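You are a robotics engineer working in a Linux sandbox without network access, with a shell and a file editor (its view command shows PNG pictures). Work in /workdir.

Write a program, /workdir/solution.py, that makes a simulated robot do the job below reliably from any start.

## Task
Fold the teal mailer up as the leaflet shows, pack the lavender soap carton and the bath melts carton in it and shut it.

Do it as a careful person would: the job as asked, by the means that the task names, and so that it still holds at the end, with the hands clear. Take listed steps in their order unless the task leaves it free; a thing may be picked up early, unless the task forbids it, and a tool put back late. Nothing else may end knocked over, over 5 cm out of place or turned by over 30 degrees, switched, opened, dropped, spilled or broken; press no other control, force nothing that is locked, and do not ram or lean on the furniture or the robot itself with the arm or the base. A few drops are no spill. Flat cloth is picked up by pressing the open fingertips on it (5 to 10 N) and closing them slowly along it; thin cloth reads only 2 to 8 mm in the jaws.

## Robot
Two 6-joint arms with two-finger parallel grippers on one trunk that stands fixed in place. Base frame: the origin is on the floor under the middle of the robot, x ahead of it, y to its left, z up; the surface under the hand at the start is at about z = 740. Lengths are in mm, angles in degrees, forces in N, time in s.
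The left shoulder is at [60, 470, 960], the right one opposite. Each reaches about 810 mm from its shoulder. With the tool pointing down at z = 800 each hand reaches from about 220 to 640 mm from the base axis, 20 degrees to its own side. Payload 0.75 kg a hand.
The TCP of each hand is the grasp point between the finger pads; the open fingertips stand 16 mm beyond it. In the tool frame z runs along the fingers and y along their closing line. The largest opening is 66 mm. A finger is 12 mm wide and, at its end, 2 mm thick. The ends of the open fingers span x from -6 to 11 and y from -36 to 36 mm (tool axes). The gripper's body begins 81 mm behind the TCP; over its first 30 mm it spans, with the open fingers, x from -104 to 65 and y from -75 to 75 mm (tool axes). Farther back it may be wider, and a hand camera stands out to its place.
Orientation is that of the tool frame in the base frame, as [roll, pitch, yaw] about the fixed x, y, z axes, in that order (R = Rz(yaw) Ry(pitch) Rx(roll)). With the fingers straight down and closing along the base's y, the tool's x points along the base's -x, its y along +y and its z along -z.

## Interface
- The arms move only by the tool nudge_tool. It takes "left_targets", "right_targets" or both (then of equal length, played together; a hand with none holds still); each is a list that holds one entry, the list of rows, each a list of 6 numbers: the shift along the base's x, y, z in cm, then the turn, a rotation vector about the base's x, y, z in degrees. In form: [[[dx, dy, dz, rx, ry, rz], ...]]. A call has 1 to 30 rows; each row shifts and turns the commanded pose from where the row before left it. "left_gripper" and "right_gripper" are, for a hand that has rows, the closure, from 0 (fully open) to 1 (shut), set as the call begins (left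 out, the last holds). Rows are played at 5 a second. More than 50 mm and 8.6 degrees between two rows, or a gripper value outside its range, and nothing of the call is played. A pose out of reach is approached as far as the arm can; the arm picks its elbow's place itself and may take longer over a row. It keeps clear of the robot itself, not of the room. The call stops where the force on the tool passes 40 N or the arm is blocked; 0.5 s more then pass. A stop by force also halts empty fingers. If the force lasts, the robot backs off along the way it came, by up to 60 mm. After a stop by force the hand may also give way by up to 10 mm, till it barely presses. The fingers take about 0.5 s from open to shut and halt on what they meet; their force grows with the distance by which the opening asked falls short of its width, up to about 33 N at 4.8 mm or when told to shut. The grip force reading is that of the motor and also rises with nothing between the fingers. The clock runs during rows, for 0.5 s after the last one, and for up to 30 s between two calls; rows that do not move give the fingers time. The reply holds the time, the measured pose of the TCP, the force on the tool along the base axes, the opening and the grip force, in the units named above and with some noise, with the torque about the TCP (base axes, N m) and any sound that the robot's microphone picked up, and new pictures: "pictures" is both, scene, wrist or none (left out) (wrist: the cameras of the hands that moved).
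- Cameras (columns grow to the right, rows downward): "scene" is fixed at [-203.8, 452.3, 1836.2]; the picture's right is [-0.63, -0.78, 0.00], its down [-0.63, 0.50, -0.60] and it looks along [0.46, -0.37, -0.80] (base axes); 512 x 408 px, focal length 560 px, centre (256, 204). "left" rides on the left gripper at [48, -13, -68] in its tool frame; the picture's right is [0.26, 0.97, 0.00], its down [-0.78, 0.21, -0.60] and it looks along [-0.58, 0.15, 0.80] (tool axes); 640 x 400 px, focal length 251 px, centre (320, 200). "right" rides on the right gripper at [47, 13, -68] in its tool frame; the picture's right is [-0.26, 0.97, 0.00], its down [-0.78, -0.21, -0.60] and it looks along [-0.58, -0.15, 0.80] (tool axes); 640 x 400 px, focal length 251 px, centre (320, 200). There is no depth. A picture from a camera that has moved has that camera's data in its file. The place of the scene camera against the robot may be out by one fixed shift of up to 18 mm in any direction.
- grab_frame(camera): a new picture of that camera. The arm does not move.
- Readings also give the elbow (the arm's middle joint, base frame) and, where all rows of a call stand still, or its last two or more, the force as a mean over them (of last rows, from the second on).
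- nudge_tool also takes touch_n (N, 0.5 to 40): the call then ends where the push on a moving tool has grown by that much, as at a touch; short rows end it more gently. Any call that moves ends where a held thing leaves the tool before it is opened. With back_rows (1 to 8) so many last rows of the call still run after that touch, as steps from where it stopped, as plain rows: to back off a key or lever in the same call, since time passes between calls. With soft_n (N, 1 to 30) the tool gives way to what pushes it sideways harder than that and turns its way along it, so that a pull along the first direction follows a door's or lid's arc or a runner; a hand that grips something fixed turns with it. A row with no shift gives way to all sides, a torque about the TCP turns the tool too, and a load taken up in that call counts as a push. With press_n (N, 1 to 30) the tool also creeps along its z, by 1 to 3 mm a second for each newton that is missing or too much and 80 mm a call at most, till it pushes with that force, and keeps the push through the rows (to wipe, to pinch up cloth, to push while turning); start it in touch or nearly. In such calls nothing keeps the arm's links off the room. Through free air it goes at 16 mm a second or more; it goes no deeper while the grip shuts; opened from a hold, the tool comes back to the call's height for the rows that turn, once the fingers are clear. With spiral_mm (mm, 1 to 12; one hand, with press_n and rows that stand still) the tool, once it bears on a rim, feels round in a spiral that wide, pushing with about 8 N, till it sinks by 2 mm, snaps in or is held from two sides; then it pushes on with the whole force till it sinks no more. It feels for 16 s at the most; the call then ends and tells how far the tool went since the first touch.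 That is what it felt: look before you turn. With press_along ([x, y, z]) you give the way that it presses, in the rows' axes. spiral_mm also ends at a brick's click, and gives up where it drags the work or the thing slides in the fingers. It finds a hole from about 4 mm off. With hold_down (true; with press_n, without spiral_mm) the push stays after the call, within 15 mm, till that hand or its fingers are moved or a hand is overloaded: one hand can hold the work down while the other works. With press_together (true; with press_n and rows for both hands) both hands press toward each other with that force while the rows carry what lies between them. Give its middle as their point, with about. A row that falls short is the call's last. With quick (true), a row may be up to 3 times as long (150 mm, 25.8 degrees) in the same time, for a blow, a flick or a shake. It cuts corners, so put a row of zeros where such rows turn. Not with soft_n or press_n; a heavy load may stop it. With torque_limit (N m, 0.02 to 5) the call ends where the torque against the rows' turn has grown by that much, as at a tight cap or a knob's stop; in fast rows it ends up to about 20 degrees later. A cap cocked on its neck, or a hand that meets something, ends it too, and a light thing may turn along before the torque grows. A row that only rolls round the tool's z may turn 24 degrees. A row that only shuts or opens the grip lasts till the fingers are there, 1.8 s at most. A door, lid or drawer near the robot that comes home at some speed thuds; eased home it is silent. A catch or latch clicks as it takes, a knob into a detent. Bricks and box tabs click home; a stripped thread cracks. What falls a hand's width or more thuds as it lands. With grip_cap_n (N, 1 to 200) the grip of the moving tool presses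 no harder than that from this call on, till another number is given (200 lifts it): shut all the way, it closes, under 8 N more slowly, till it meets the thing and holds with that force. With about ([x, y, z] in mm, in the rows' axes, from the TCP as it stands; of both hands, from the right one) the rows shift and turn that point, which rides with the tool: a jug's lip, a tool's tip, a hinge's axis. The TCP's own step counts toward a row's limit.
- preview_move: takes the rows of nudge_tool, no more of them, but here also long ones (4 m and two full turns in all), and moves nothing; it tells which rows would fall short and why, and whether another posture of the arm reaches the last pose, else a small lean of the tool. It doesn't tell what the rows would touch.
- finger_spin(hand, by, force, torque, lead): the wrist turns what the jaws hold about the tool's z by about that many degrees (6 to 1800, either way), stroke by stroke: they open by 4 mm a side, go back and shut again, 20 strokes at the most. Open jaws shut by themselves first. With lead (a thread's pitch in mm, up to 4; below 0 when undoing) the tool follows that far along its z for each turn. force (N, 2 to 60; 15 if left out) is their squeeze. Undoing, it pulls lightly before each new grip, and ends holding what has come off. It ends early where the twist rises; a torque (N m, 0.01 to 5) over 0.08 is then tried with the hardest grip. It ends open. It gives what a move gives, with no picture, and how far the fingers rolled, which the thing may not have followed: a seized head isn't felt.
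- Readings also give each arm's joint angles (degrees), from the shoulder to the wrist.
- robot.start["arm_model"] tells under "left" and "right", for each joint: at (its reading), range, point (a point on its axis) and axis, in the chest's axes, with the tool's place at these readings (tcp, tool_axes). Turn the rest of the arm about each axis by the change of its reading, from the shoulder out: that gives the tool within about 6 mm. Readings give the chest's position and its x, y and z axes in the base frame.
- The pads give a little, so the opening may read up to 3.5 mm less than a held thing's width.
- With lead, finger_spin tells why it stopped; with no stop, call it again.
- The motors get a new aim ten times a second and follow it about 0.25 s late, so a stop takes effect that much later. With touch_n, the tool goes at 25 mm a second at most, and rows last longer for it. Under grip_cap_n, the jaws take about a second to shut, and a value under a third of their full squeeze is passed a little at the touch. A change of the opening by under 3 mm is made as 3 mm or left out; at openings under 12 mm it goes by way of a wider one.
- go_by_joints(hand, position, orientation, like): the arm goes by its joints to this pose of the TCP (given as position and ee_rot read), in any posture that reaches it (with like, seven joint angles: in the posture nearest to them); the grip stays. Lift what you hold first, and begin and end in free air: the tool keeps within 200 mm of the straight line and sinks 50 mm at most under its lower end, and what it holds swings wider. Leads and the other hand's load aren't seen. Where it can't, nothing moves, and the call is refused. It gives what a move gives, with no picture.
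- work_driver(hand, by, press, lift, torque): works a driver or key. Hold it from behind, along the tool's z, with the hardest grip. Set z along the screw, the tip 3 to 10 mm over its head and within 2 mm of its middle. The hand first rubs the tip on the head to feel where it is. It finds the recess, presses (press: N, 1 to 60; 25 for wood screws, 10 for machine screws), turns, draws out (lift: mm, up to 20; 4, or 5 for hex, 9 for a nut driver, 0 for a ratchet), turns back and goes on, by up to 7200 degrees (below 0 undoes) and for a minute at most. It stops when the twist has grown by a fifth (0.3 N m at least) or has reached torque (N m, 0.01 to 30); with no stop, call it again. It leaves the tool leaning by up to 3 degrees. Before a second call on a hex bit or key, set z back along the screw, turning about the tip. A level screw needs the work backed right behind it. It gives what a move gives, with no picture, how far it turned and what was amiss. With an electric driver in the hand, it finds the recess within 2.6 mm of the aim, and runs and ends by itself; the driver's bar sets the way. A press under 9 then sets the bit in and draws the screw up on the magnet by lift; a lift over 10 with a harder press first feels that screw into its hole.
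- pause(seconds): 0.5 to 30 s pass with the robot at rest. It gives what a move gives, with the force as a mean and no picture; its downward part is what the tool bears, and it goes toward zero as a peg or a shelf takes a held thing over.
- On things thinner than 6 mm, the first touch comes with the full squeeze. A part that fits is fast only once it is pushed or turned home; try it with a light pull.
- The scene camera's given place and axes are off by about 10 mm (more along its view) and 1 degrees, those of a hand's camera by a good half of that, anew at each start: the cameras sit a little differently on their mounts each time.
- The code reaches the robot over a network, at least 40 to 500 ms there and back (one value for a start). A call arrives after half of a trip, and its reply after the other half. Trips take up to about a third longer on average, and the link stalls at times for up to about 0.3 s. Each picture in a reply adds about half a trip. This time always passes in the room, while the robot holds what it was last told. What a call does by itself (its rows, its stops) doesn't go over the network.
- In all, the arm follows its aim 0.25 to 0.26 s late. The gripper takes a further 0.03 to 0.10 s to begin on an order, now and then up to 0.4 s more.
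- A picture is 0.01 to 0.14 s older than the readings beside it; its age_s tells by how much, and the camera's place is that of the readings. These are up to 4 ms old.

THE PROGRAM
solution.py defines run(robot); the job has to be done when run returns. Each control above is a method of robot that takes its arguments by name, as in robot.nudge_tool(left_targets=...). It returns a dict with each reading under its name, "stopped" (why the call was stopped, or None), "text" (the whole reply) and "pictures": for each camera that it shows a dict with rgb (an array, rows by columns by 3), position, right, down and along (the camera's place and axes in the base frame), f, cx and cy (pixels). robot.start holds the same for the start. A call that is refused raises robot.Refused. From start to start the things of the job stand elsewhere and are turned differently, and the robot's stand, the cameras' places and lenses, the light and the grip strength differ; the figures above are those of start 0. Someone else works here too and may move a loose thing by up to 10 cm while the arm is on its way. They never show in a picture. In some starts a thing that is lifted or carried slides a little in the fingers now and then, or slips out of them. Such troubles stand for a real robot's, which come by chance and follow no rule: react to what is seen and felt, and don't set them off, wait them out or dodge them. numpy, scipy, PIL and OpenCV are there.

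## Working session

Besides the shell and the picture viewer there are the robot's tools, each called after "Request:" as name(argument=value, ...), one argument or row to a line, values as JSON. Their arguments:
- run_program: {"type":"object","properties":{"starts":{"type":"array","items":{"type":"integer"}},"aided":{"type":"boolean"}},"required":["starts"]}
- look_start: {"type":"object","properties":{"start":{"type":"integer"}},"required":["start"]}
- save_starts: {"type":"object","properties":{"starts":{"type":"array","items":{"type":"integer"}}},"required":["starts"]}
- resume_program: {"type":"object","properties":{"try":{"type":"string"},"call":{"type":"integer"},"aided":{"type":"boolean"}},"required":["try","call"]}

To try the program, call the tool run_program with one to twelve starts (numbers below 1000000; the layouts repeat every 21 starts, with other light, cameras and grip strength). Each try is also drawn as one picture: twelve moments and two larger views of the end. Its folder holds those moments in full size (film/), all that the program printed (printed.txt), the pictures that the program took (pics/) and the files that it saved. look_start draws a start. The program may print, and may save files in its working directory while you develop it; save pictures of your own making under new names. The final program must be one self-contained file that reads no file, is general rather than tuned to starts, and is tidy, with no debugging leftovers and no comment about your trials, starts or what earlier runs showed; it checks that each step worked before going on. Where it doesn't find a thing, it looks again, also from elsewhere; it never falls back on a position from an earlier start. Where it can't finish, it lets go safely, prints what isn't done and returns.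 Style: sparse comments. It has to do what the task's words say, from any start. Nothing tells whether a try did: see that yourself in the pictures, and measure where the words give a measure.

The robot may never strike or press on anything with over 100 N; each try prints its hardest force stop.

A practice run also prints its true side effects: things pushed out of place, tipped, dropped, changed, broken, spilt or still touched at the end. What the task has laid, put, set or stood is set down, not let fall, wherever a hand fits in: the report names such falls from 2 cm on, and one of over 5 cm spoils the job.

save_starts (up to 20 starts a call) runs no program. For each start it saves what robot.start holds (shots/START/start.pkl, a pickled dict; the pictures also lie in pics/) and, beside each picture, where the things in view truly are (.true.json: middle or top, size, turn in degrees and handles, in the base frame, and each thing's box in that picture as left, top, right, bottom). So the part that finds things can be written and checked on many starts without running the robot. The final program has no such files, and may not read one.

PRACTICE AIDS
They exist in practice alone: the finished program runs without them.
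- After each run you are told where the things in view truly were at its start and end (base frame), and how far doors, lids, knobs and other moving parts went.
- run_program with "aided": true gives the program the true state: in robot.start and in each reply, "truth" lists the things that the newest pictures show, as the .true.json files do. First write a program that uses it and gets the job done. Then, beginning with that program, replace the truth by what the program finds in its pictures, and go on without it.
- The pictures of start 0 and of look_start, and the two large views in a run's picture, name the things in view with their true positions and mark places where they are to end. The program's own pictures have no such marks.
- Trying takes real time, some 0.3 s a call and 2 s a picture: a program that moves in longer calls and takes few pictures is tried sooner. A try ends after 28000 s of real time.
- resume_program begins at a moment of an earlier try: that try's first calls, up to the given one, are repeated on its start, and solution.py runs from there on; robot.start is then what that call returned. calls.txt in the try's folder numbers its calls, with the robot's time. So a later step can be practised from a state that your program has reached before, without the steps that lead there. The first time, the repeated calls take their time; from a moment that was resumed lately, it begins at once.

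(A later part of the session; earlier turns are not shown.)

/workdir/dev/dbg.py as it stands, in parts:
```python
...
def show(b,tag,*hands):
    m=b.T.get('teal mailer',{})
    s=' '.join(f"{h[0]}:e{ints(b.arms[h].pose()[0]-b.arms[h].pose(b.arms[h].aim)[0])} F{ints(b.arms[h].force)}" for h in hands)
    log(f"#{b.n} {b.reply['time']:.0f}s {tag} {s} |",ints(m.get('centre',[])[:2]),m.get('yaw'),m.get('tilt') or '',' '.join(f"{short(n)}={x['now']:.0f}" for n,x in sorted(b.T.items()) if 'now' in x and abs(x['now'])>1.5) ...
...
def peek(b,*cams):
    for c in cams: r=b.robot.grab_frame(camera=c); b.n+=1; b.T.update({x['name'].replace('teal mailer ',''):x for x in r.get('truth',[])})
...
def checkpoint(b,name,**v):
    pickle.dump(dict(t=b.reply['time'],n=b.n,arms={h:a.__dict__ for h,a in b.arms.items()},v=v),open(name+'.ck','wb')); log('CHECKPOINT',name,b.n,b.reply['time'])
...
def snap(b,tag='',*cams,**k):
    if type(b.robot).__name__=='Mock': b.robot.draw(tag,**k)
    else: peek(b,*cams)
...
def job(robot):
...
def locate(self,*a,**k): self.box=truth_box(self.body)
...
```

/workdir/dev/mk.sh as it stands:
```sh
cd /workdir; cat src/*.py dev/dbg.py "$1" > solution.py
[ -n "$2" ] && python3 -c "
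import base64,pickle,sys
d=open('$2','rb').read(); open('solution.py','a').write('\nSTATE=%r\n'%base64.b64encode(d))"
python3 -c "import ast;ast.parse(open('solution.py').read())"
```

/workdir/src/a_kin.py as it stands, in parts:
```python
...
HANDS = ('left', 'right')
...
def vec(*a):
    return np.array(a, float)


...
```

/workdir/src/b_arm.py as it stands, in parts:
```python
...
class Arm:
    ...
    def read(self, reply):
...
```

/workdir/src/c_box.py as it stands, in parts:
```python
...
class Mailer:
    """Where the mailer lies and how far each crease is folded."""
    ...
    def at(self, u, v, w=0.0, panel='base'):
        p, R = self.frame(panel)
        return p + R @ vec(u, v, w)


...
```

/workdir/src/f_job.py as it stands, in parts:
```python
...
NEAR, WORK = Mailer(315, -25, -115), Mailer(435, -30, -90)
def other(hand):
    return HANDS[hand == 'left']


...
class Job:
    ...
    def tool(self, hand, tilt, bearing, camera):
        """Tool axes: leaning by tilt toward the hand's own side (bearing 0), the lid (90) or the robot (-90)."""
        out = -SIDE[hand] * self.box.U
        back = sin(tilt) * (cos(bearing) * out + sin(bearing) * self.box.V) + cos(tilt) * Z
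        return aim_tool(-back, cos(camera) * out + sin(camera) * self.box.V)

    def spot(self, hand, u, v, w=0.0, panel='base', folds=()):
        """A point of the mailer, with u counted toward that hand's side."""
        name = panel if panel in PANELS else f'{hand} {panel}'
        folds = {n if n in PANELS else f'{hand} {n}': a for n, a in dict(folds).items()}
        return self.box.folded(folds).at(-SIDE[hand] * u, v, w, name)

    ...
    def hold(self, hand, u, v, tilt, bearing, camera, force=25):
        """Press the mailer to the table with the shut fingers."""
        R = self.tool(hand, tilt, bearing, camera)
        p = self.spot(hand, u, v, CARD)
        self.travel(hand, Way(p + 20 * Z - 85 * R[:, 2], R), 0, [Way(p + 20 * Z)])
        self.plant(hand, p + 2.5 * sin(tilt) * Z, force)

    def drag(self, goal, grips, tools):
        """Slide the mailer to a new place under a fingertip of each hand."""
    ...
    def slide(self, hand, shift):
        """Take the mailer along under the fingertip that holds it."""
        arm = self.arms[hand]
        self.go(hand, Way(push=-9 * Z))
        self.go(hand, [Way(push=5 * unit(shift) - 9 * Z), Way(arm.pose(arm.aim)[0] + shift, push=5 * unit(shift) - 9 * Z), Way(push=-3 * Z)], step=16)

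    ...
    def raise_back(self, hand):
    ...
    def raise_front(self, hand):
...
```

```bash
cd /workdir && cat src/f_job.py dev/dbg.py dev/e18.py dev/e19.py
```

```text
# ---------------------------------------------------------------- the job

NEAR, WORK = Mailer(315, -25, -115), Mailer(435, -30, -90)


def other(hand):
    return HANDS[hand == 'left']


def sin(degrees):
    return np.sin(np.radians(degrees))


def cos(degrees):
    return np.cos(np.radians(degrees))


class Job:
    def __init__(self, robot):
        self.robot, self.body = robot, Body(robot)
        self.arms = self.body.arms
        self.box = None

    def tool(self, hand, tilt, bearing, camera):
        """Tool axes: leaning by tilt toward the hand's own side (bearing 0), the lid (90) or the robot (-90)."""
        out = -SIDE[hand] * self.box.U
        back = sin(tilt) * (cos(bearing) * out + sin(bearing) * self.box.V) + cos(tilt) * Z
        return aim_tool(-back, cos(camera) * out + sin(camera) * self.box.V)

    def spot(self, hand, u, v, w=0.0, panel='base', folds=()):
        """A point of the mailer, with u counted toward that hand's side."""
        name = panel if panel in PANELS else f'{hand} {panel}'
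        folds = {n if n in PANELS else f'{hand} {n}': a for n, a in dict(folds).items()}
        return self.box.folded(folds).at(-SIDE[hand] * u, v, w, name)

    def go(self, hand, ways, width=None, step=12):
        self.body.move(step=step, grip=None if width is None else {hand: width}, **{hand: ways})

    def wait(self, seconds):
        self.body.take(self.robot.pause(seconds=seconds))

    def travel(self, hand, way, width=None, then=()):
        """Swing through free air to a waypoint."""
        self.body.move(step=45, turn=12, grip=None if width is None else {hand: width},
                       **{hand: [Way(q=self.arms[hand].posture(way), point=way.point), *then]})

    def withdraw(self, hand, distance=60, width=None):
        """Take the hand back along its fingers and up."""
        arm = self.arms[hand]
        p, R = arm.pose(arm.aim)
        self.go(hand, [Way(p + 8 * Z), Way(p + 8 * Z - distance * R[:, 2])], width, 25)

    def plant(self, hand, p, force, point=TIP):
        """Set a fingertip down from just above and press; gives the place where it bears."""
        arm = self.arms[hand]
        self.go(hand, Way(p + 7 * Z, point=point), step=8)
        self.body.settle(hand, within=1.5)
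        for depth in (0, 2, 4, 6, 8, 11):
            self.go(hand, [Way(p - depth * Z, point=point), Way(push=-min(force, 6) * Z, point=point)], step=4)
            at = arm.pose(point=point)[0]
            if arm.force[2] > 3.5 and at[2] > p[2] - depth - 0.3:
                break
        else:
            raise Failed(f'the {hand} hand found nothing to press on')
        arm.aim = arm.solve(at, arm.pose(arm.aim)[1], arm.aim, point)[0]
        if force > 6:
            self.go(hand, Way(push=-force * Z, point=point))
        return at

    def hold(self, hand, u, v, tilt, bearing, camera, force=25):
        """Press the mailer to the table with the shut fingers."""
        R = self.tool(hand, tilt, bearing, camera)
        p = self.spot(hand, u, v, CARD)
        self.travel(hand, Way(p + 20 * Z - 85 * R[:, 2], R), 0, [Way(p + 20 * Z)])
        self.plant(hand, p + 2.5 * sin(tilt) * Z, force)

    def drag(self, goal, grips, tools):
        """Slide the mailer to a new place under a fingertip of each hand."""
        start, force = self.box, 9
        for h in HANDS:
            p, R = start.at(*grips[h], CARD), tools[h]
            self.travel(h, Way(p + 20 * Z - 85 * R[:, 2], R), 0, [Way(p + 20 * Z)])
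        first = {h: self.plant(h, start.at(*grips[h], CARD + 2.5), force) for h in HANDS}
        paths = {h: [] for h in HANDS}
        for t in np.linspace(0, 1, 5)[1:]:
            box = Mailer(start.x + (goal.x - start.x) * t, start.y + (goal.y - start.y) * t, start.yaw + wrap(goal.yaw - start.yaw) * t)
            turn = box.R @ start.R.T
            for h, path in paths.items():
                p = box.at(0, 0) + turn @ (first[h] - start.at(0, 0))
                path.append(Way(p, turn @ tools[h], force * (0.6 * unit(p - (path[-1].p if path else first[h]) + 1e-6) - Z)))
        self.body.move(step=14, **paths)
        show(self.body, 'dragged', *HANDS)
        self.body.move(**{h: Way(push=-3 * Z) for h in HANDS})
        ends = {h: self.arms[h].pose() for h in HANDS}
        self.body.move(step=25, **{h: [Way(p + 8 * Z), Way(p + 20 * Z - 85 * R[:, 2])] for h, (p, R) in ends.items()})

    def slide(self, hand, shift):
        """Take the mailer along under the fingertip that holds it."""
        arm = self.arms[hand]
        self.go(hand, Way(push=-9 * Z))
        self.go(hand, [Way(push=5 * unit(shift) - 9 * Z), Way(arm.pose(arm.aim)[0] + shift, push=5 * unit(shift) - 9 * Z), Way(push=-3 * Z)], step=16)

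    def pry(self, hand, edge, out, pivot, axis, camera, angle, force, seconds=1.5):
        """Raise a flat panel's edge by friction till its crease keeps a bend. Gives the table's height as felt, or None."""
        arm, width = self.arms[hand], 24
        R = aim_tool(-cos(13) * Z - sin(13) * out, camera)
        point = finger(R, out, width)
        self.travel(hand, Way(edge + 5 * out + 45 * Z, R, point=point), width)
        at = self.plant(hand, edge + 5 * out, 5, point)
        floor = Z * (at - edge)[2]
        self.go(hand, [Way(edge + floor - out, push=-force * out - 5 * Z, point=point), Way(push=-force * out - 1.5 * Z, point=point)])
        met = arm.pose(point=point)[0]
        edge, pivot = edge + out * ((met - edge) @ out), pivot * vec(1, 1, 0) + TABLE * Z
        ways = []
        for a in np.linspace(0, angle, 6)[1:]:
            swing = rot(axis, a)
            ways.append(Way(floor + pivot + swing @ (edge - pivot), rot(axis, 0.85 * a) @ R, -force * swing @ out, point))
        self.go(hand, ways, step=7)
        self.wait(seconds)
        away = swing @ out
        slip = (ways[-1].p - arm.pose(point=point)[0]) @ away
        show(self.body, f'pried {slip:.1f} floor {floor[2]:.1f}', hand)
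        self.go(hand, [Way(ways[-1].p + 3 * away, point=point), Way(edge + 14 * out + Z * (ways[-1].p - edge + 5)[2], R, point=point)], step=16)
        return floor if slip < 7 else None

    def hook(self, hand, edge, out, R, depth, width=0, point=TIP):
        """Bring a fingertip down before a raised edge; gives the waypoint under that edge."""
        self.travel(hand, Way(edge + 16 * out + 30 * Z, R, point=point), width, [Way(edge + 10 * out + 3.5 * Z, point=point)])
        self.body.settle(hand)
        show(self.body, 'low', hand)
        return Way(edge - depth * out + 3.5 * Z, point=point)

    def bend(self, hand, panel, u, v, folds, R, force=0.0, gap=1.0):
        """Waypoint with the shut tips against the outside of a panel that is folded so far."""
        p, inward = self.spot(hand, u, v, -gap, panel, folds), self.spot(hand, u, v, 1 - gap, panel, folds)
        return Way(p, R, force * (inward - p))

    def crease(self, hand, way, seconds):
        """Push on till the tips have come to the waypoint, and give the crease time to set."""
        arm, force = self.arms[hand], np.linalg.norm(way.push)
        inward = way.push / force
        for _ in range(3):
            short = (way.p - arm.pose()[0]) @ inward
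            if short < 1:
                break
            force += min(0.5 * short, 2.5)
            self.go(hand, Way(push=force * inward))
        self.wait(seconds)
        show(self.body, f'crease {force:.1f} short {(way.p - arm.pose()[0]) @ inward:.1f}', hand)

    def raise_back(self, hand):
        self.hold(other(hand), 10, -30, 42, 0, 90)
        self.locate()
        box, side = self.box, -SIDE[hand] * self.box.U
        out = cos(20) * box.V + sin(20) * side
        floor = self.pry(hand, self.spot(hand, 102, 215.6), out, box.at(0, 56.3), box.U, side - sin(20) * out, 33, 6.5)
        floor = cheat(self, floor, {'back': 6})

        def way(angle, u, v, gap, tilt, bearing=0, force=1.5):
            return self.bend(hand, 'lid', u, v, {'back': angle, 'lid': 8 if v > 200 else 4}, self.tool(hand, tilt, bearing, bearing - 90), force, gap)
        R = self.tool(hand, 59, 0, -90)
        point = finger(R, -Z, 66)
        ways = [self.hook(hand, self.spot(hand, 77, 255) + floor, side, R, 15, 66, point)]
        for angle in (20, 40, 60, 80, 50, 25):
            R = aim_tool(self.tool(hand, 68, angle / 6, 0)[:, 2], rot(box.U, 0.75 * angle) @ -box.V)
            ways.append(Way(self.spot(hand, 58, 250, -3, 'lid', {'back': angle, 'lid': 7}), R, point=point))
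        self.go(hand, ways[:5], step=16)
        show(self.body, '80', hand)
        self.go(hand, ways[5:] + [Way(ways[-1].p + 45 * side + 15 * Z, point=point)], step=22)
        self.go(hand, [way(22, 110, 250, 10, 70, 0, 0), way(22, 60, 250, 10, 70, 0, 0)], 0, step=22)
        show(self.body, 'rel', hand)
        self.withdraw(other(hand))
        self.locate()
        self.hold(other(hand), 150, 10, 43, 8, 90)
        self.locate()
        ways = [way(50, 55, 250, 8, 70), way(78, 55, 245, 6, 68, 15), way(95, 50, 205, 1, 60, 45), way(110, 40, 175, 1, 52, 50, 2),
                way(124, 30, 166, 1, 42, 40, 2.4), way(136, 25, 166, 1, 35, 30, 2.5)]
        self.go(hand, ways, step=16)
        self.crease(hand, ways[-1], 7)
        self.go(hand, [Way(w.p, w.R) for w in ways[-2:2:-1]] + [way(65, 50, 175, 3, 58, 55, 0), way(58, 190, 175, 3, 45, 30, 0)], step=22)
        self.slide(other(hand), vec(WORK.x - self.box.x, WORK.y - self.box.y, 0))
        self.withdraw(other(hand))

    def raise_front(self, hand):
        self.hold(other(hand), 10, 15, 29, -6, 90)
        self.locate()
        box, side = self.box, -SIDE[hand] * self.box.U
        floor = self.pry(hand, self.spot(hand, 62, -119), -box.V, box.at(0, -56.3), -box.U, -side, 40, 9.5, 3)
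        floor = cheat(self, floor, {'front': 18})
        self.go(hand, Way(self.spot(hand, 85, -125, 75), self.tool(hand, 0, 0, 180)), step=20)
        self.travel(hand, Way(self.spot(hand, 85, -125, 75), self.tool(hand, 0, 0, -90)), 0)
        ways = [self.hook(hand, self.spot(hand, 62, -116) + floor, -box.V, self.tool(hand, 30, -90, -90), 3)]
        for angle, v, gap, tilt, force in ((30, -104, 12, 30, 4), (55, -102, 7, 30, 4), (80, -102, 5, 30, 4.5), (105, -102, 4, 28, 5), (122, -102, 3, 24, 5.5), (136, -102, 3, 20, 6)):
            ways.append(self.bend(hand, 'front', 62, v, {'front': angle}, self.tool(hand, tilt, -90, -90), force, gap))
        ways[1].push = ways[2].push = force * unit(box.V + 0.3 * Z)
        for w in ways:
            self.go(hand, w, step=9)
            show(self.body, 'carry', hand)
        self.crease(hand, ways[-1], 7)
        self.go(hand, [Way(w.p, w.R) for w in ways[-2:1:-1]] + [Way(self.spot(hand, 62, -120, 100))], step=16)
        self.withdraw(other(hand), 90)

    def fold_ear(self, hand, wall):
        s, ear = (1 if wall == 'back' else -1), wall + ' ear'
        first, last = (10, -35) if s > 0 else (-10, 10)

        def way(angle, force=0.0, gap=2.0, u=130):
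            R = self.tool(hand, 45, first + (last - first) * angle / 135, 90)
            return self.bend(hand, ear, u, 88 * s, {ear: angle}, R, force, gap)
        self.travel(hand, way(0, 0, 20, 200), 0, [way(0, 0, 20)])
        ways = [way(0, 0, 8), way(30, 1.5, 5), way(60, 1.5), way(90, 2), way(115, 2), way(136, 2)]
        self.go(hand, ways, step=12)
        self.crease(hand, ways[-1], 6)
        self.go(hand, [way(115), way(90), way(65), Way(self.spot(hand, 175, 30 * s, 75))], step=18)

    def roll_wall(self, hand):
        box, side = self.box, -SIDE[hand] * self.box.U
        axis = np.cross(side, Z)
        floor = self.pry(hand, self.spot(hand, 225, 0), side, self.spot(hand, 160, 0), axis, box.V, 40, 7)
        floor = cheat(self, floor, {hand + ' top': 15})
        ways = [self.hook(hand, self.spot(hand, 223, 0) + floor, side, self.tool(hand, 46, 0, 90), 8)]
        for angle, gap in ((15, 4), (35, 1), (55, 1), (75, 1), (90, 1)):
            ways.append(self.bend(hand, 'inner', 212, 0, {'outer': angle, 'top': 15, 'inner': 8}, self.tool(hand, 46, 0, 90), 1, gap))
        self.go(hand, ways, step=14)
        show(self.body, 'up', hand)
        snap(self.body, 'up', hand, az=270 if hand == 'left' else 90)
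        for turn, tilt, width in ((45, 45, 56), (70, 30, 56), (90, 15, 60), (110, 8, 58), (130, 4, 50), (145, 2, 40), (158, 0, 30), (170, 0, 20), (180, 0, 9)):
            lean = aim_tool(-Z - np.tan(np.radians(tilt)) * side + 0.15 * box.V, box.V)
            way = self.bend(hand, 'inner', 210, 0, {'outer': 90, 'top': turn / 2, 'inner': turn / 2}, lean, 2.5 * (turn < 140), 1)
            way.point = finger(lean, Z - side, width)
            self.go(hand, way, width, step=8)
            show(self.body, f'roll {turn} w{self.arms[hand].width}', hand)
            if turn in (90, 130, 170):
                snap(self.body, str(turn), hand, az=180)
        self.go(hand, Way(point=way.point), 0)
        self.wait(1)
        show(self.body, f'pinched w{self.arms[hand].width}', hand)
        self.go(hand, Way(), 30)
        show(self.body, 'open', hand)
        snap(self.body, 'open', hand, 'scene', az=180)

    def grasp_tools(self, hand, carton):
        """Tool axes that reach the carton across its short side, the most upright first."""
        x, y, yaw, size = carton
        home = unit(vec(60 - x, 470 * SIDE[hand] - y, 0))
        long = rot(Z, yaw)[:, 1]
        for lean in (0, 10, 20, 30):
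            back = unit(Z + np.tan(np.radians(lean)) * (long * (home @ long) + 0.4 * (home - long * (home @ long))))
            for camera in sorted((long, -long), key=lambda c: -c @ home):
                yield aim_tool(-back, camera)

    def carry_carton(self, hand, carton, goal, yaws, clear):
        """Take the carton and set it down at the goal, turned to one of these yaws."""
        arm, (x, y, yaw, size) = self.arms[hand], carton
        p = vec(x, y, TABLE + 6)
        for R, turn in ((R, rot(Z, to - yaw)) for R in self.grasp_tools(hand, carton) for to in yaws):
            try:
                q = [arm.posture(Way(at + z * Z, axes)) for at, axes in ((p, R), (goal, turn @ R)) for z in (0, clear)]
            except Failed:
                continue
            if max(np.abs(j[5]) for j in q) < 160 and max(j[1] for j in q) < 66:
                break
        else:
            raise Failed('a carton is out of reach')
        self.travel(hand, Way(p + 80 * Z, R), 66, [Way(p + 30 * Z)])
        self.body.settle(hand)
        self.go(hand, Way(p), step=10)
        self.body.move(grip={hand: 0}, squeeze=9, **{hand: Way()})
        self.wait(0.7)
        show(self.body, f'gripped {arm.width}', hand)
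        self.go(hand, [Way(p + 15 * Z), Way(p + clear * Z)], step=20)
        self.body.move(step=30, turn=10, **{hand: [Way(q=q[3]), Way(goal + 20 * Z)]})
        self.body.settle(hand)
        self.go(hand, Way(goal + 5 * Z), step=6)
        self.body.move(grip={hand: size[0] + 9}, **{hand: Way()})
        self.go(hand, [Way(goal + 25 * Z), Way(goal + clear * Z)], step=20)


import pickle, traceback
np.set_printoptions(precision=1,suppress=True,linewidth=200)
LOG=[]
def log(*a):
    open('log.txt','a').write(' '.join(str(x) for x in a)+'\n')
_take=Body.take
KNOWN=('time','left_','right_','chest','left joints','right joints')
def take(self,reply):
    _take(self,reply)
    self.n=getattr(self,'n',-1)+1
    self.T={x['name'].replace('teal mailer ',''):x for x in reply.get('truth',[])}
    extra=[l for l in reply['text'].split('\n') if not l.startswith(KNOWN)]
    if extra and "grown" not in reply["text"]: log('   !',self.n,' / '.join(extra)[:260])
    return reply
Body.take=take
_move=Body.move
def move(self,*a,**k):
    _move(self,*a,**k)
    LOG.append({h:dict(q=r.q,aim=r.aim,told=r.told,push=r.push,slack=r.slack,bias=r.bias,F=r.force,T=self.reply[h+'_torque'],moved=h in k) for h,r in self.arms.items()})
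Body.move=move
def short(n): return ''.join(w[0] for w in n.split()).upper()
def show(b,tag,*hands):
    m=b.T.get('teal mailer',{})
    s=' '.join(f"{h[0]}:e{ints(b.arms[h].pose()[0]-b.arms[h].pose(b.arms[h].aim)[0])} F{ints(b.arms[h].force)}" for h in hands)
    log(f"#{b.n} {b.reply['time']:.0f}s {tag} {s} |",ints(m.get('centre',[])[:2]),m.get('yaw'),m.get('tilt') or '',' '.join(f"{short(n)}={x['now']:.0f}" for n,x in sorted(b.T.items()) if 'now' in x and abs(x['now'])>1.5),b.robot.contacts() if type(b.robot).__name__=='Mock' else '')
def tool(hand,tilt,az,roll):
    """fingers lean by tilt toward the azimuth az (deg, mirrored for left); roll 0: camera side faces back to the shoulder"""
    s=SIDE[hand]
    return rot(Z,-s*az)@rot(Y,-tilt)@rot(Z,s*roll)@np.diag([-1.,1,-1])
def run(robot):
    try: main(robot)
    except Exception as e:
        log('EXC',repr(e),*[f'{f.name}:{f.lineno}' for f in traceback.extract_tb(e.__traceback__)][1:])
        if type(robot).__name__=='Mock': robot.draw('fail',az=270); robot.draw('fail',az=180)
    pickle.dump(LOG,open('moves.pkl','wb'))
CAL15={'left':([-0.3,-0.1,0.1,1.4,-1.2,-0.2],[-2.8,1.5,-0.7]),'right':([0.9,-0.1,0,-2.9,-0.7,2.1],[-2.9,2.7,-0.3])}
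def peek(b,*cams):
    for c in cams: r=b.robot.grab_frame(camera=c); b.n+=1; b.T.update({x['name'].replace('teal mailer ',''):x for x in r.get('truth',[])})
def truth_frame(b):
    m=b.T['teal mailer']; c=vec(m['centre'][0],m['centre'][1],TABLE); R=rot(Z,m['yaw'])
    return (lambda u,v,w=0:c+R@vec(u,v,w)),R
import base64
def checkpoint(b,name,**v):
    pickle.dump(dict(t=b.reply['time'],n=b.n,arms={h:a.__dict__ for h,a in b.arms.items()},v=v),open(name+'.ck','wb')); log('CHECKPOINT',name,b.n,b.reply['time'])
def restore(robot):
    d=pickle.loads(base64.b64decode(STATE)); b=Body(robot); b.n=d['n']
    for h in HANDS: b.arms[h].__dict__.update(d['arms'][h])
    return b,d['v']
def touch(b,h,p,point=TIP,f=4):
    a=b.arms[h]
    b.move(**{h:Way(p+12*Z,point=point)},step=8); b.settle(h,within=1)
    b.move(**{h:Way(p+5*Z,point=point)},step=3)
    f0=a.force[2]; z=a.pose(point=point)[0][2]; out=[]
    for k in np.arange(3.5,-12,-1.5):
        b.move(**{h:Way(p+k*Z,point=point)})
        z1=a.pose(point=point)[0][2]; out.append(f'{k:.0f}:{z1-p[2]:.1f}/{a.force[2]-f0:.0f}')
        if a.force[2]-f0>f and z-z1<.75: break
        z=z1
    log('touch',h,*out,a.pose(point=point)[0]-p)
    return a.pose(point=point)[0]
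NAMES={'front':'front wall','back':'back wall','lid':'lid','tuck':'tuck flap'}
for h in HANDS: NAMES.update({f'{h} outer':f'{h} outer wall',f'{h} top':f'{h} wall top',f'{h} inner':f'{h} inner wall',f'{h} front ear':f'{h} front ear',f'{h} back ear':f'{h} back ear',f'{h} wing':f'{h} lid wing'})
def truth_box(b):
    m=b.T['teal mailer']
    return Mailer(m['centre'][0],m['centre'][1],m['yaw'],{k:b.T[n]['now'] for k,n in NAMES.items() if n in b.T})

def ints(v): return ','.join(str(int(round(x))) for x in v)
def snap(b,tag='',*cams,**k):
    if type(b.robot).__name__=='Mock': b.robot.draw(tag,**k)
    else: peek(b,*cams)
def begin(robot):
    b=Body(robot)
    for h in HANDS:
        a=b.arms[h]; a.offset,a.shift=map(np.array,CAL15[h])
        b.sync(h,a.solve(vec(340,250*SIDE[h],900),tool(h,10,60,0),vec(40,10,100,0,60,0))[0])
    peek(b,'scene'); return b
def wait(b,t): b.take(b.robot.pause(seconds=t))
def job(robot):
    j=Job(robot); b=j.body
    if 'STATE' in globals():
        d=pickle.loads(base64.b64decode(STATE)); b.n=d['n']
        for h in HANDS: b.arms[h].__dict__.update(d['arms'][h])
    else:
        for h in HANDS:
            a=b.arms[h]; a.offset,a.shift=map(np.array,CAL15[h])
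            b.sync(h,a.solve(vec(300,330*SIDE[h],900),tool(h,10,60,0),vec(40,10,100,0,60,0))[0])
    peek(b,'scene'); j.box=truth_box(b); return j,b
def locate(self,*a,**k): self.box=truth_box(self.body)
Job.locate=locate

def cheat(j,floor,folds):
    if floor is not None: return floor
    if type(j.robot).__name__!='Mock': raise Failed('slipped')
    j.robot.set_folds(folds); return .4*Z

CARTONS={'left':'lavender soap carton','right':'bath melts carton'}
def truth_carton(b,h):
    c=b.T[CARTONS[h]]; return c['centre'][0],c['centre'][1],c['yaw'],(52,76,19) if h=='left' else (46,70,18)
def main(robot):
    j,b=job(robot); h='right'; o='left'
    for x in HANDS:
        if CARTONS[x] in b.T: j.carry_carton(x,truth_carton(b,x),vec(300,430*SIDE[x],TABLE),(90,-90,0,180),70)
    j.drag(Mailer(312,-25,-119),{"left":(-75,0),"right":(70,35)},{x:j.tool(x,25,15*-SIDE[x],15*-SIDE[x]) for x in HANDS}); peek(b,'scene'); j.locate(); show(b,'at')
    checkpoint(b,'p1')
    j.raise_back(h); peek(b,'scene'); j.locate(); show(b,'back'); snap(b,'back')
    checkpoint(b,'back')
    j.drag(Mailer(435,-30,-86),{'left':(-70,-15),'right':(70,-15)},{x:j.tool(x,28,0,0) for x in HANDS}); peek(b,'scene'); j.locate(); show(b,'at')
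    checkpoint(b,'p2')
    j.raise_front(h); peek(b,'scene'); j.locate(); show(b,'front'); snap(b,'front')
    checkpoint(b,'front')
def main(robot):
    j,b=job(robot); h='right'; o='left'
    j.raise_front(h); peek(b,'scene'); j.locate(); show(b,'front'); snap(b,'front')
    checkpoint(b,'front')
```

```bash
cd /workdir && cat dev/mock.py dev/flatfit.py dev/load.py dev/last.sh dev/mont.py; ls runs; ls shots/15
```

```text
"""Offline stand-in (my own guess of the physics) for designing motions. usage: python3 dev/mock.py [x y yaw] ; runs solution.py"""
import sys,os,pickle,copy,time,mujoco,numpy as np,cv2
from scipy.spatial import ConvexHull
exec(open('/workdir/dev/load.py').read())
def f(a): return ' '.join('%.6g'%x for x in np.ravel(a))
MESH=[];HULL={}
def geom(name,pts,attr):
    pts=np.array(pts,float); MESH.append(f'<mesh name="{name}" vertex="{f(pts/1000)}"/>'); HULL[name]=pts
    return f'<geom name="{name}" type="mesh" mesh="{name}" {attr}/>'
def boxp(x,y,z): return [(a,b,c) for a in x for b in y for c in z]
def build(x,y,yaw,cartons,mu=1.1,mut=.5):
    MESH.clear(); s=''; act=''; eq=''
    for h in HANDS:
        p,R,pts,axes,_=chain(h,np.zeros(6)); last=np.zeros(3); A=f'contype="{2 if h=="left" else 4}" conaffinity="{1+(4 if h=="left" else 2)}" friction="{mu}" mass="0"'
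        for j in range(6):
            K=STIFFNESS[j]*57.3
            s+=f'<body name="{h}{j}" pos="{f((pts[j]-last)/1000)}" gravcomp="1"><inertial pos="0 0 0" mass=".4" diaginertia=".002 .002 .002"/><joint name="{h}{j}" axis="{f(axes[j])}" armature=".05" damping="{K*.08}" frictionloss="{STIFFNESS[j]*(PLAY[j]+3*PLAY_LOADED[j])}" solimpfriction=".99 .999 .001" solreffriction=".004 1"/>'
            act+=f'<position joint="{h}{j}" kp="{K}"/>'; last=pts[j]
            if j in(1,2,3): s+=geom(f'{h[0]}_link{j}',[e+vec(a,b,c) for e in (np.zeros(3),pts[j+1]-pts[j]) for a,b,c in boxp((-22,22),(-35,35),(-22,22))],A)
        s+=f'<body name="{h}tool" pos="{f((p-last)/1000)}" xyaxes="{f(R[:,0])} {f(R[:,1])}" gravcomp="1">'
        s+=geom(h[0]+'_rail',boxp((-30,33),(-75,75),(-111,-75)),A)+geom(h[0]+'_motor',boxp((-30,30),(-35,35),(-200,-111)),A)+geom(h[0]+'_bracket',boxp((-104,-30),(-23,23),(-140,-81)),A)
        s+=geom(h[0]+'_cam',boxp((33,65),np.array((-25,25))-13*SIDE[h],(-111,-76)),A)
        for g,n in((1,'p'),(-1,'m')):
            s+=f'<body name="{h}f{n}" gravcomp="1"><inertial pos="0 0 0" mass=".08" diaginertia="1e-4 1e-4 1e-4"/><joint name="{h}f{n}" type="slide" axis="0 {g} 0" damping="80" armature=".5"/>'
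            s+=geom(f'{h[0]}_tip{n}',boxp((-1,9),(0,2*g),(16,))+boxp((-6,14),(.5*g,6.5*g),(1,)),A)
            s+=geom(f'{h[0]}_finger{n}',boxp((-6,14),(.5*g,6.5*g),(1,))+boxp((-23,29),(2.3*g,22*g),(-50,)),A)+geom(f'{h[0]}_carr{n}',boxp((-23,29),(3*g,25*g),(-50,))+boxp((-23,29),(3*g,42*g),(-81,-100)),A)+'</body>'
            act+=f'<position joint="{h}f{n}" kp="14000" forcerange="-33 33"/>'
        eq+=f'<joint joint1="{h}fp" joint2="{h}fm" solref=".004 1"/>'
        s+='</body>'*7
    def panel(n,origin):
        parent,at,axis,out=PANELS[n]; o=f'<body name="{n}" pos="{f((at-origin)/1000)}">' if parent else f'<body name="base" pos="{x/1000} {y/1000} .7414" euler="0 0 {yaw}">'
        lim=140
        o+=f'<joint name="{n}" axis="{f(axis)}" range="-30 {lim}" damping=".002" armature="2e-5" solreflimit=".004 1" solimplimit=".99 .999 .001"/>' if parent else '<freejoint/>'
        o+=geom(n,[vec(u,v,w)-at for u,v in out for w in(0,CARD)],f'density="180" friction="{mut}"')
        return o+''.join(panel(c,at) for c in PANELS if PANELS[c][0]==n)+'</body>'
    s+=panel('base',None)
    for n,(cx,cy,cyaw,size) in cartons.items():
        s+=f'<body name="{n}" pos="{cx/1000} {cy/1000} {.74+size[2]/2000}" euler="0 0 {cyaw}"><freejoint/>'+geom(n,boxp(*[(-d/2,d/2) for d in size]),f'mass=".05" friction="{mut}"')+'</body>'
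    HULL['table']=np.array(boxp((100,900),(-700,700),(739,740)))
    s+=f'<geom name="table" type="plane" size="2 2 1" pos="0 0 .74" friction="{mut}"/><body name="deck">'+geom('deck',boxp((-100,185),(-400,400),(825,845)),'')+'</body>'
    ex=''.join(f'<exclude body1="{h} outer" body2="{h} inner"/><exclude body1="base" body2="{h} inner"/>' for h in HANDS)
    for h in HANDS: eq+=''.join(f'<joint name="{h} {n}" joint1="{h} {n}" polycoef="1.5708 0 0 0 0" active="false" solref=".02 1"/>' for n in('outer','top','inner'))
    return mujoco.MjModel.from_xml_string(f'<mujoco><option timestep=".001" integrator="implicitfast" cone="elliptic" impratio="10"/><default><geom solref=".004 1" solimp=".97 .995 .001"/></default><asset>{"".join(MESH)}</asset><worldbody>{s}</worldbody><contact>{ex}</contact><equality>{eq}</equality><actuator>{act}</actuator></mujoco>')
LONG={'front':'front wall','back':'back wall','lid':'lid','tuck':'tuck flap'}
for h in HANDS: LONG.update({f'{h} outer':f'{h} outer wall',f'{h} top':f'{h} wall top',f'{h} inner':f'{h} inner wall',f'{h} front ear':f'{h} front ear',f'{h} back ear':f'{h} back ear',f'{h} wing':f'{h} lid wing'})
class Mock:
    class Refused(Exception): pass
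    mock=True
    def __init__(s,x=348,y=19,yaw=-96,cartons={},stiff=1,folds=None,**k):
        s.m=m=build(x,y,yaw,cartons,**k); s.d=d=mujoco.MjData(m); s.cartons=cartons
        s.qa={h:[m.joint(f'{h}{j}').qposadr[0] for j in range(6)] for h in HANDS}; s.names=list(LONG); s.ha=np.array([m.joint(n).qposadr[0] for n in s.names]); s.hj=[m.joint(n).id for n in s.names]
        s.k=stiff*1e-3*np.array([np.ptp(PANELS[n][3]@np.abs(PANELS[n][2][:2])) for n in s.names]); s.rest=np.zeros(len(s.k)); s.most=s.rest.copy()
        s.cmd={};s.q={};s.lag={};s.w={};s.wl={};s.cap={};s.frames=[];s.seen={}
        for h in HANDS:
            q=vec(41,12,88,0,80,41); s.q[h]=q; s.lag[h]=q.copy(); s.cmd[h]=forward(h,q); d.qpos[s.qa[h]]=np.radians(q); s.w[h]=s.wl[h]=66.
            for n in 'pm': d.qpos[m.joint(f'{h}f{n}').qposadr[0]]=.033
        if folds:
            for h in HANDS:
                q=vec(20,0,100,0,80,20); s.q[h]=q; s.lag[h]=q.copy(); s.cmd[h]=forward(h,q); d.qpos[s.qa[h]]=np.radians(q)
            s.set_folds(folds)
        s.spin(.3); s.start=s.reply()
    def set_folds(s,folds,rest=None):
        for n,a in folds.items():
            i=s.names.index(n); s.d.qpos[s.ha[i]]=np.radians(a); s.rest[i]=(rest or {}).get(n,a); s.most[i]=s.rest[i]/.6
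        s.spin(.5); s.start=s.reply()
    def force(s,h):
        i=8*HANDS.index(h); J=jacobian(h,np.degrees(s.d.qpos[s.qa[h]]))[2].copy(); J[:3]/=1000
        d=s.d; t=d.qfrc_constraint.copy(); k=d.efc_type==1; t[d.efc_id[k]]-=.8*d.efc_force[k]
        return np.linalg.solve(J@J.T+1e-6*np.eye(6),J@t[i:i+6])
    def spin(s,T,goal=None):
        m,d=s.m,s.d; n=int(round(T/.02)); q0=dict(s.q); ft=np.zeros(6)
        for k in range(n):
            for i,h in enumerate(HANDS):
                if goal and h in goal: s.q[h]=q0[h]+(goal[h]-q0[h])*(k+1)/n
                s.lag[h]+=(s.q[h]-s.lag[h])*.02/.12
                if k%5==0: w=weight_torque(h,s.lag[h]); s.cap[h]=SAG*w; m.dof_frictionloss[8*i:8*i+6]=STIFFNESS*(PLAY+PLAY_LOADED*np.abs(w))
                d.ctrl[8*i:8*i+6]=np.radians(s.lag[h]+s.cap[h]); s.wl[h]+=np.clip(s.w[h]-s.wl[h],-2.6,2.6); d.ctrl[8*i+6:8*i+8]=(s.wl[h]-(2 if s.wl[h]<.1 else 0))/2000
            a=np.degrees(d.qpos[s.ha]); s.most=np.maximum(s.most,a)
            s.rest=np.maximum(s.rest,.52*(a-9)); s.rest+=np.maximum(np.minimum(.6*a,a-8)-s.rest,0)*.02/3.5; s.rest=np.minimum(s.rest,a+10+.4*s.most)
            m.qpos_spring[s.ha]=np.radians(s.rest); m.jnt_stiffness[s.hj]=s.k*(.95+.0035*s.most)/np.radians(np.maximum(9,s.most-.52*(s.most-9)))
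            mujoco.mj_step(m,d,20)
            for h in HANDS:
                e=[m.equality(f'{h} {x}').id for x in('outer','top','inner')]
                if not d.eq_active[e[0]]:
                    b=d.body(f'{h} inner'); t=d.body('base').xmat.reshape(3,3).T@(b.xpos+b.xmat.reshape(3,3)@vec(-.0635*SIDE[h],0,0)-d.body('base').xpos)*1000
                    if abs(t[0])>84.5 and t[2]<1.5 and abs(a[s.names.index(h+' outer')]-90)<8: d.eq_active[e]=1; s.sound='click'
            if k%3==0:
                for c in range(d.ncon):
                    g=[m.geom(x).name for x in d.contact[c].geom]
                    if any(x[1]=='_' for x in g) or 'deck' in g:
                        mujoco.mj_contactForce(m,d,c,ft); key='~'.join(sorted(g,key=lambda x:x[1]!='_')); s.seen[key]=max(s.seen.get(key,0),np.linalg.norm(ft[:3]))
            if goal and k%3==0 and max(np.linalg.norm(s.force(h)[:3]) for h in goal)>40: return 'force'
    def reply(s,stopped=None):
        d=s.d; r=dict(time=round(d.time,1),stopped=stopped,text=(stopped or '')+getattr(s,'sound','') or 'time',pictures={}); s.sound=''
        for h in HANDS:
            q=np.degrees(d.qpos[s.qa[h]]); p,R=forward(h,q); F=s.force(h)
            r.update({h+'_position':p,h+'_ee_rot':Rotation.from_matrix(R).as_euler('xyz',degrees=True),h+'_joint angles':np.insert(q,2,0),h+'_force':F[:3],h+'_torque':F[3:],h+'_gripper_width':round(2000*d.joint(h+'fp').qpos[0],1),h+'_grip_force':0})
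        def item(n,name): b=d.body(n); R=b.xmat.reshape(3,3); return dict(name=name,centre=list(b.xpos*1000),yaw=round(np.degrees(np.arctan2(R[1,0],R[0,0])),1),tilt=round(np.degrees(np.arccos(min(1,R[2,2])))))
        r['truth']=[item('base','teal mailer')]+[item(n,n) for n in s.cartons]+[dict(name='teal mailer '+LONG[n],now=np.degrees(d.qpos[a])) for n,a in zip(s.names,s.ha)]
        return r
    def nudge_tool(s,**k):
        rows={h:k[h+'_targets'][0] for h in HANDS if h+'_targets' in k}; stop=None
        for h in rows:
            if h+'_gripper' in k: s.w[h]=66*(1-k[h+'_gripper'])
        for i in range(len(next(iter(rows.values())))):
            goal={}
            for h in rows:
                x=np.array(rows[h][i]); p,R=s.cmd[h]; s.cmd[h]=p+x[:3]*10,exp_rot(np.radians(x[3:]))@R; goal[h]=inverse(h,*s.cmd[h],s.q[h])[0]
            stop=s.spin(.2,goal)
            if stop:
                for h in rows: s.q[h]=np.degrees(s.d.qpos[s.qa[h]]); s.cmd[h]=forward(h,s.q[h])
                break
        s.spin(.6); return s.reply(stop)
    def go_by_joints(s,hand,position,orientation,like):
        s.cmd[hand]=np.array(position),Rotation.from_euler('xyz',orientation,degrees=True).as_matrix()
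        s.spin(1.5,{hand:inverse(hand,*s.cmd[hand],np.delete(np.array(like),2))[0]}); s.spin(.6); return s.reply()
    def pause(s,seconds): s.spin(seconds); return s.reply()
    def grab_frame(s,camera): return s.reply()
    def contacts(s):
        o=' '.join(f'{k}:{v:.0f}' for k,v in s.seen.items() if v>.3 and not ('_tip' in k and v>4 and ('base' in k or 'outer' in k))); s.seen={}; return o
    def draw(s,tag='',az=200,el=30,sc=1.0):
        d=s.d; c=d.body('base').xpos*1000+60*Z; a,e=np.radians([az,el]); back=vec(np.cos(a)*np.cos(e),np.sin(a)*np.cos(e),np.sin(e)); r=unit(np.cross(Z,back)); up=np.cross(back,r)
        W,H=480,340; im=np.full((H,W,3),(200,215,220),'u1'); zb=np.full((H,W),-1e9); yy,xx=np.mgrid[:H,:W]
        for n,pts in HULL.items():
            if n in('table','deck') or 'link1' in n: continue
            b=d.body(s.m.geom(n).bodyid[0]); P=pts@b.xmat.reshape(3,3).T+b.xpos*1000-c; hull=ConvexHull(P); S=np.c_[W/2+sc*P@r,H/2-sc*P@up,P@back]
            col=vec(90,90,200) if n[:2]=='l_' else vec(200,110,90) if n[:2]=='r_' else vec(190,180,40) if n in PANELS else vec(40,200,230)
            for t,eqn in zip(hull.simplices,hull.equations):
                if eqn[:3]@back<.01: continue
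                mk=np.zeros((H,W),'u1'); cv2.fillConvexPoly(mk,(S[t,:2]*16).astype('i4'),1,8,4); i=np.nonzero(mk)
                if not len(i[0]): continue
                z=np.clip(np.c_[i[1],i[0],np.ones(len(i[0]))]@np.linalg.lstsq(np.c_[S[t,:2],np.ones(3)],S[t,2],rcond=None)[0],S[t,2].min(),S[t,2].max()); ok=z>zb[i]; i=i[0][ok],i[1][ok]
                zb[i]=z[ok]; im[i]=col*(.65+.35*eqn[:3]@unit(vec(-.4,.5,.8)))
        cv2.putText(im,tag,(4,14),0,.45,(0,0,0),1); s.frames.append(im)
    def save(s,cols=3):
        fr=s.frames+[s.frames[0]*0]*(-len(s.frames)%cols)
        cv2.imwrite('/workdir/tmp/m.png',np.vstack([np.hstack(fr[i:i+cols]) for i in range(0,len(fr),cols)]))
if __name__=='__main__':
    os.chdir('/workdir/tmp'); open('log.txt','w'); ns={'__name__':'sol'}; exec(compile(open('../solution.py').read(),'solution.py','exec'),ns)
    ns['CAL15']={h:([0.]*6,[0.]*3) for h in HANDS}
    R=Mock(**eval('dict(%s)'%' '.join(sys.argv[1:]))); t=time.time(); ns['run'](R)
    print(open('log.txt').read(),R.contacts(),{h:np.degrees(R.d.qpos[R.qa[h]]).round() for h in HANDS},f'real {time.time()-t:.0f}s')
    if R.frames: R.save()
import sys,pickle,cv2; sys.path.insert(0,'/workdir/dev')
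from kin import *
from scipy.ndimage import map_coordinates
np.set_printoptions(precision=1,suppress=True,linewidth=200)
HALF=np.array([(0,-109),(7.5,-112),(11,-119),(91,-119),(91,-117.5),(118,-115.2),(142,-101.8),(142,-62.5),(139,-59.5),(91,-59.5),(91,-57.3),(157,-57.3),(157,-53.2),(225,-50),(225,50),(157,53.2),(157,57.3),(91,57.3),(91,59.5),(139,59.5),(142,62.5),(142,101.8),(118,115.2),(91,117.5),(91,120),(82,120),(82,122.5),(91,124.2),(100,128),(108,133.5),(116,141),(128,156),(136,170),(136,203),(82,223),(82,229.5),(77,229.5),(76.5,265),(75,273),(71,279),(65,283.3),(57,285),(0,285)],float)
def outline(H=None):
    H=HALF if H is None else H
    return np.vstack([H,(H*[-1,1])[-2:0:-1]])
def samples(poly,step=4,skip=()):
    P=[];N=[];I=[]
    for i,(a,b) in enumerate(zip(poly,np.roll(poly,-1,0))):
        L=np.linalg.norm(b-a); n=int(L/step)
        if L<7: continue
        for k in range(n):
            t=(k+.5)/n; P.append(a+(b-a)*t); N.append(np.array([b[1]-a[1],a[0]-b[0]])/L); I.append((i,t))
    return np.array(P),np.array(N),np.array(I)
def teal(rgb):
    f=cv2.GaussianBlur(rgb.astype('f4'),(0,0),0.7); return (np.minimum(f[...,1],f[...,2]+8)-f[...,0])/(f[...,1]+15),f
def proj(c,T,P):
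    d=(P-T[0])@T[1]; return d[:,:2]/d[:,2:]*c['f']+[c['cx']-.5,c['cy']-.5],d[:,2]
def camT(c): return np.array(c['position'],float),Rot.from_matrix(np.array([c['right'],c['down'],c['along']]).T).as_matrix()
def fit(c,T,cen,yaw,H=None,ranges=(40,25,16,10,6,4,3,3),prior=1):
    P2,N2,I=samples(outline(H)); R=Rot.from_euler('z',yaw,degrees=True).as_matrix()
    gap=(abs(abs(P2[:,1])-57.5)<3)&(abs(P2[:,0])<146)
    P2,N2,I=P2[~gap],N2[~gap],I[~gap]
    P=np.c_[P2,P2[:,0]*0]@R.T+[cen[0],cen[1],742.8]; N=np.c_[N2,N2[:,0]*0]@R.T
    t,f=teal(c['rgb']); lum=f.sum(2)/3; hi=np.percentile(t[t>.15],60); T0=T
    for rg in ranges:
        Q=P.copy(); Q[np.sum((T[0]-P)*N,1)>0,2]-=2.8
        x,z=proj(c,T,Q); tg=proj(c,T,Q+np.cross([0,0,1],N))[0]-x; tg/=np.linalg.norm(tg,axis=1)[:,None]; n=np.c_[tg[:,1],-tg[:,0]]
        n*=np.sign(np.sum(n*(proj(c,T,Q+N)[0]-x),1))[:,None]
        s=np.arange(-rg-4,rg+4.01,.5); X=x[:,None]+n[:,None]*s[None,:,None]
        pr=map_coordinates(t,[X[...,1],X[...,0]],order=1,cval=np.nan); lu=map_coordinates(lum,[X[...,1],X[...,0]],order=1,cval=np.nan); rd=map_coordinates(f[...,0],[X[...,1],X[...,0]],order=1,cval=np.nan)
        k=np.arange(8,len(s)-8)
        ok=(pr[:,k-8]>hi*.5)&(pr[:,k+6]<hi*.3)&(lu[:,k+8]>lu[:,k-8]*1.0)
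        g=np.nan_to_num(rd[:,k+1]-rd[:,k-1])*ok/(1+(s[k]/rg)**2); j=g.argmax(1); good=(g.max(1)>5)&(z>10)
        a=np.arange(len(j)); jj=np.clip(j,1,len(k)-2); den=g[a,jj-1]-2*g[a,jj]+g[a,jj+1]; off=s[k][j]+np.clip(np.where(den<0,.25*(g[a,jj-1]-g[a,jj+1])/np.minimum(den,-1e-6),0),-.3,.3)
        tgt=x+n*off[:,None]
        for it in range(4):
            def res(d): return np.sum((proj(c,(T[0]+d[:3],Rot.from_rotvec(d[3:]/200).as_matrix()@T[1]),Q[good])[0]-tgt[good])*n[good],1)
            r=res(np.zeros(6)); J=np.array([(res(np.eye(6)[i]*.01)-r)/.01 for i in range(6)]).T
            w=1/(1+(r/max(.7,rg/5))**2); d0=np.r_[T[0]-T0[0],200*Rot.from_matrix(T[1]@T0[1].T).as_rotvec()]; lam=prior*(rg/15)**2*.3
            Hh=J.T@(J*w[:,None]); d=-np.linalg.solve(Hh+lam*np.eye(6),J.T@(w*r)+lam*d0); T=(T[0]+d[:3],Rot.from_rotvec(d[3:]/200).as_matrix()@T[1])
    mm=np.sum((proj(c,T,Q+N)[0]-proj(c,T,Q)[0])*n,1)
    return T,dict(r=r,good=good,I=I[good],mm=mm[good],x=x,H=Hh,w=w,J=J)
def rect(c,T,cen,yaw,sc=2.5):
    u,v=np.meshgrid(np.arange(-260,260,1/sc),np.arange(310,-150,-1/sc))
    a=np.radians(yaw); P=np.stack([cen[0]+u*np.cos(a)-v*np.sin(a),cen[1]+u*np.sin(a)+v*np.cos(a),u*0+742.8],-1)
    x,z=proj(c,T,P.reshape(-1,3)); x=x.reshape(*u.shape,2).astype('f4'); x[z.reshape(u.shape)<0]=-9
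    return cv2.remap(c['rgb'],x[...,0],x[...,1],cv2.INTER_CUBIC),z.reshape(u.shape)
if __name__=='__main__':
    out=[]
    for st,cen,yaw in((3,(303,68),-90),(15,(348,19),-96.4)):
        for h,r,cmd,ok in pickle.load(open(f'runs/006_start{st}/data.pkl','rb')):
            c=r['pictures'][h]; T0=camT(c); T,inf=fit(c,T0,cen,yaw)
            out.append((st,h,r,T,inf,cen,yaw))
            if 0: print(st,h,q6(r,h),T[0]-T0[0],np.degrees(Rot.from_matrix(T[1]@T0[1].T).as_rotvec()),inf['good'].sum(),round(np.median(abs(inf['r'])),2))
    pickle.dump(out,open('tmp/fits.pkl','wb'))
import glob,pickle,sys,json
for f in sorted(glob.glob('/workdir/src/*.py')): exec(compile(open(f).read(),f,'exec'))
np.set_printoptions(precision=2,suppress=True,linewidth=200)
cd /workdir; d=$(ls -d runs/* | tail -1); echo $d; cat $d/log.txt | tail -${1:-60}
import sys,glob,os
from PIL import Image,ImageDraw
# usage: mont.py cols scale crop|- files...
cols=int(sys.argv[1]); sc=float(sys.argv[2]); crop=None if sys.argv[3]=='-' else tuple(map(int,sys.argv[3].split(',')))
ims=[]
for f in sys.argv[4:]:
    im=Image.open(f).convert('RGB')
    if crop and 'scene' in f: im=im.crop(crop)
    im=im.resize((int(im.width*sc),int(im.height*sc)),Image.LANCZOS); ImageDraw.Draw(im).text((3,3),os.path.basename(f)[:-4],fill=(255,0,0)); ims.append(im)
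w=max(i.width for i in ims); h=max(i.height for i in ims)
W=Image.new('RGB',(w*cols,h*((len(ims)+cols-1)//cols)))
for k,im in enumerate(ims): W.paste(im,(k%cols*w,k//cols*h))
W.save('/workdir/tmp/m.png')
003_start3
004_start3
005_start3
006_start15
006_start3
007_start15
008_start15
009_start15
009_start3
010_start15
011_start15
012_start15
013_start15
014_start15
015_start15
016_start15
017_start15
018_start15
019_start15
020_start15
021_start15
022_start15
023_start15
024_start15
025_start15
026_start15
027_start15
pics
start.pkl
```

View /workdir/start0/pics/000_scene.png

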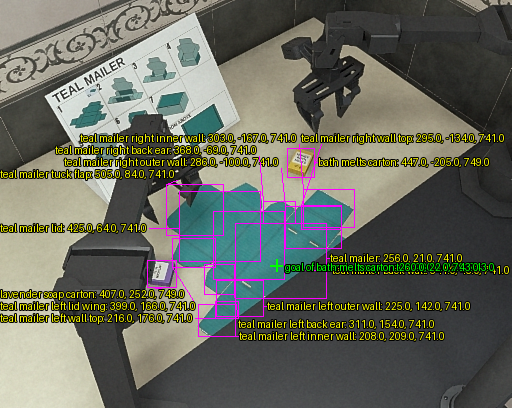

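```bash
cd /workdir && python3 - <<'E'
s=open('src/f_job.py').read()
s=s.replace("self.hold(other(hand), 10, 15, 29, -6, 90)","self.hold(other(hand), 35, 18, 26, -4, 90)")
s=s.replace("self.spot(hand, 62, -119), -box.V, box.at(0, -56.3), -box.U, -side, 40, 9.5, 3)","self.spot(hand, 72, -119), -box.V, box.at(0, -56.3), -box.U, -side, 40, 9.5, 3)")
s=s.replace("        self.slide(other(hand), vec(WORK.x - self.box.x, WORK.y - self.box.y, 0))\n","")
open('src/f_job.py','w').write(s)
E
sh dev/mk.sh dev/e19.py && python3 dev/mock.py "x=434,y=-31,yaw=-91,stiff=1.2,folds={'back':76}"
```

```text
#14 32s pried 18.3 floor 0.4 r:e18,-13,-6 F-3,-2,1 | 440,-32 -87.8  BW=73 FW=11 l_cam~left wing:0 r_tipm~table:17 r_tipm~front:10
#18 42s low r:e0,1,0 F-1,-2,2 | 439,-31 -87.7  BW=73 FW=18 l_cam~left wing:0
#19 44s carry r:e0,0,0 F-1,-3,1 | 439,-31 -87.7  BW=73 FW=18 
#20 44s carry r:e0,0,2 F-9,-4,1 | 440,-31 -87.6  BW=73 FW=30 r_tipp~front:9 l_cam~left wing:0
#21 46s carry r:e3,0,2 F-4,1,-4 | 440,-31 -87.5  BW=73 FW=55 r_tipp~front:10 l_cam~left wing:0
#22 47s carry r:e0,1,0 F-4,1,-5 | 440,-31 -87.4  BW=73 FW=71 r_tipp~front:5 l_cam~left wing:0
#23 48s carry r:e-2,2,1 F-7,-5,7 | 440,-31 -87.3  BW=73 FW=91 l_cam~left wing:0 r_tipp~front:7 r_tipm~front:4
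#24 49s carry r:e0,3,3 F-8,0,4 | 440,-31 -87.2  BW=73 FW=109 l_cam~left wing:0 r_tipp~front:5 r_tipm~front:5
#25 50s carry r:e1,4,4 F-8,1,5 | 441,-31 -87.1  BW=73 FW=123 r_tipp~front:5 r_tipm~front:5 l_cam~left wing:0
#28 59s crease 7.7 short -2.6 r:e4,0,0 F-2,-3,7 | 441,-32 -86.3  BW=72 FW=127 r_tipp~front:5 r_tipm~front:5 l_cam~left wing:1
#31 65s front  | 441,-31 -86.6  BW=74 FW=75 l_cam~left wing:1 r_tipp~front:4 r_tipm~front:4 r_fingerp~front:1
CHECKPOINT front 31 65.1
  {'left': array([  41.,   39.,   77.,   25.,   48., -154.]), 'right': array([ 69.,  23., 105., -39.,  48.,  95.])} real 16s
```

```bash
cd /workdir && cat > dev/e21.py <<'E'
def main(robot):
    j,b=job(robot); h='right'; o='left'
    j.raise_back(h); peek(b,'scene'); j.locate(); show(b,'back'); snap(b,'back')
    checkpoint(b,'back')
    j.drag(Mailer(435,-30,-86),{'left':(-70,-15),'right':(70,-15)},{x:j.tool(x,28,0,0) for x in HANDS}); peek(b,'scene'); j.locate(); show(b,'at')
    checkpoint(b,'p2')
    j.raise_front(h); peek(b,'scene'); j.locate(); show(b,'front'); snap(b,'front')
    checkpoint(b,'front')
E
sh dev/mk.sh dev/e21.py runs/026_start15/p1.ck
```

```text
(no output)
```

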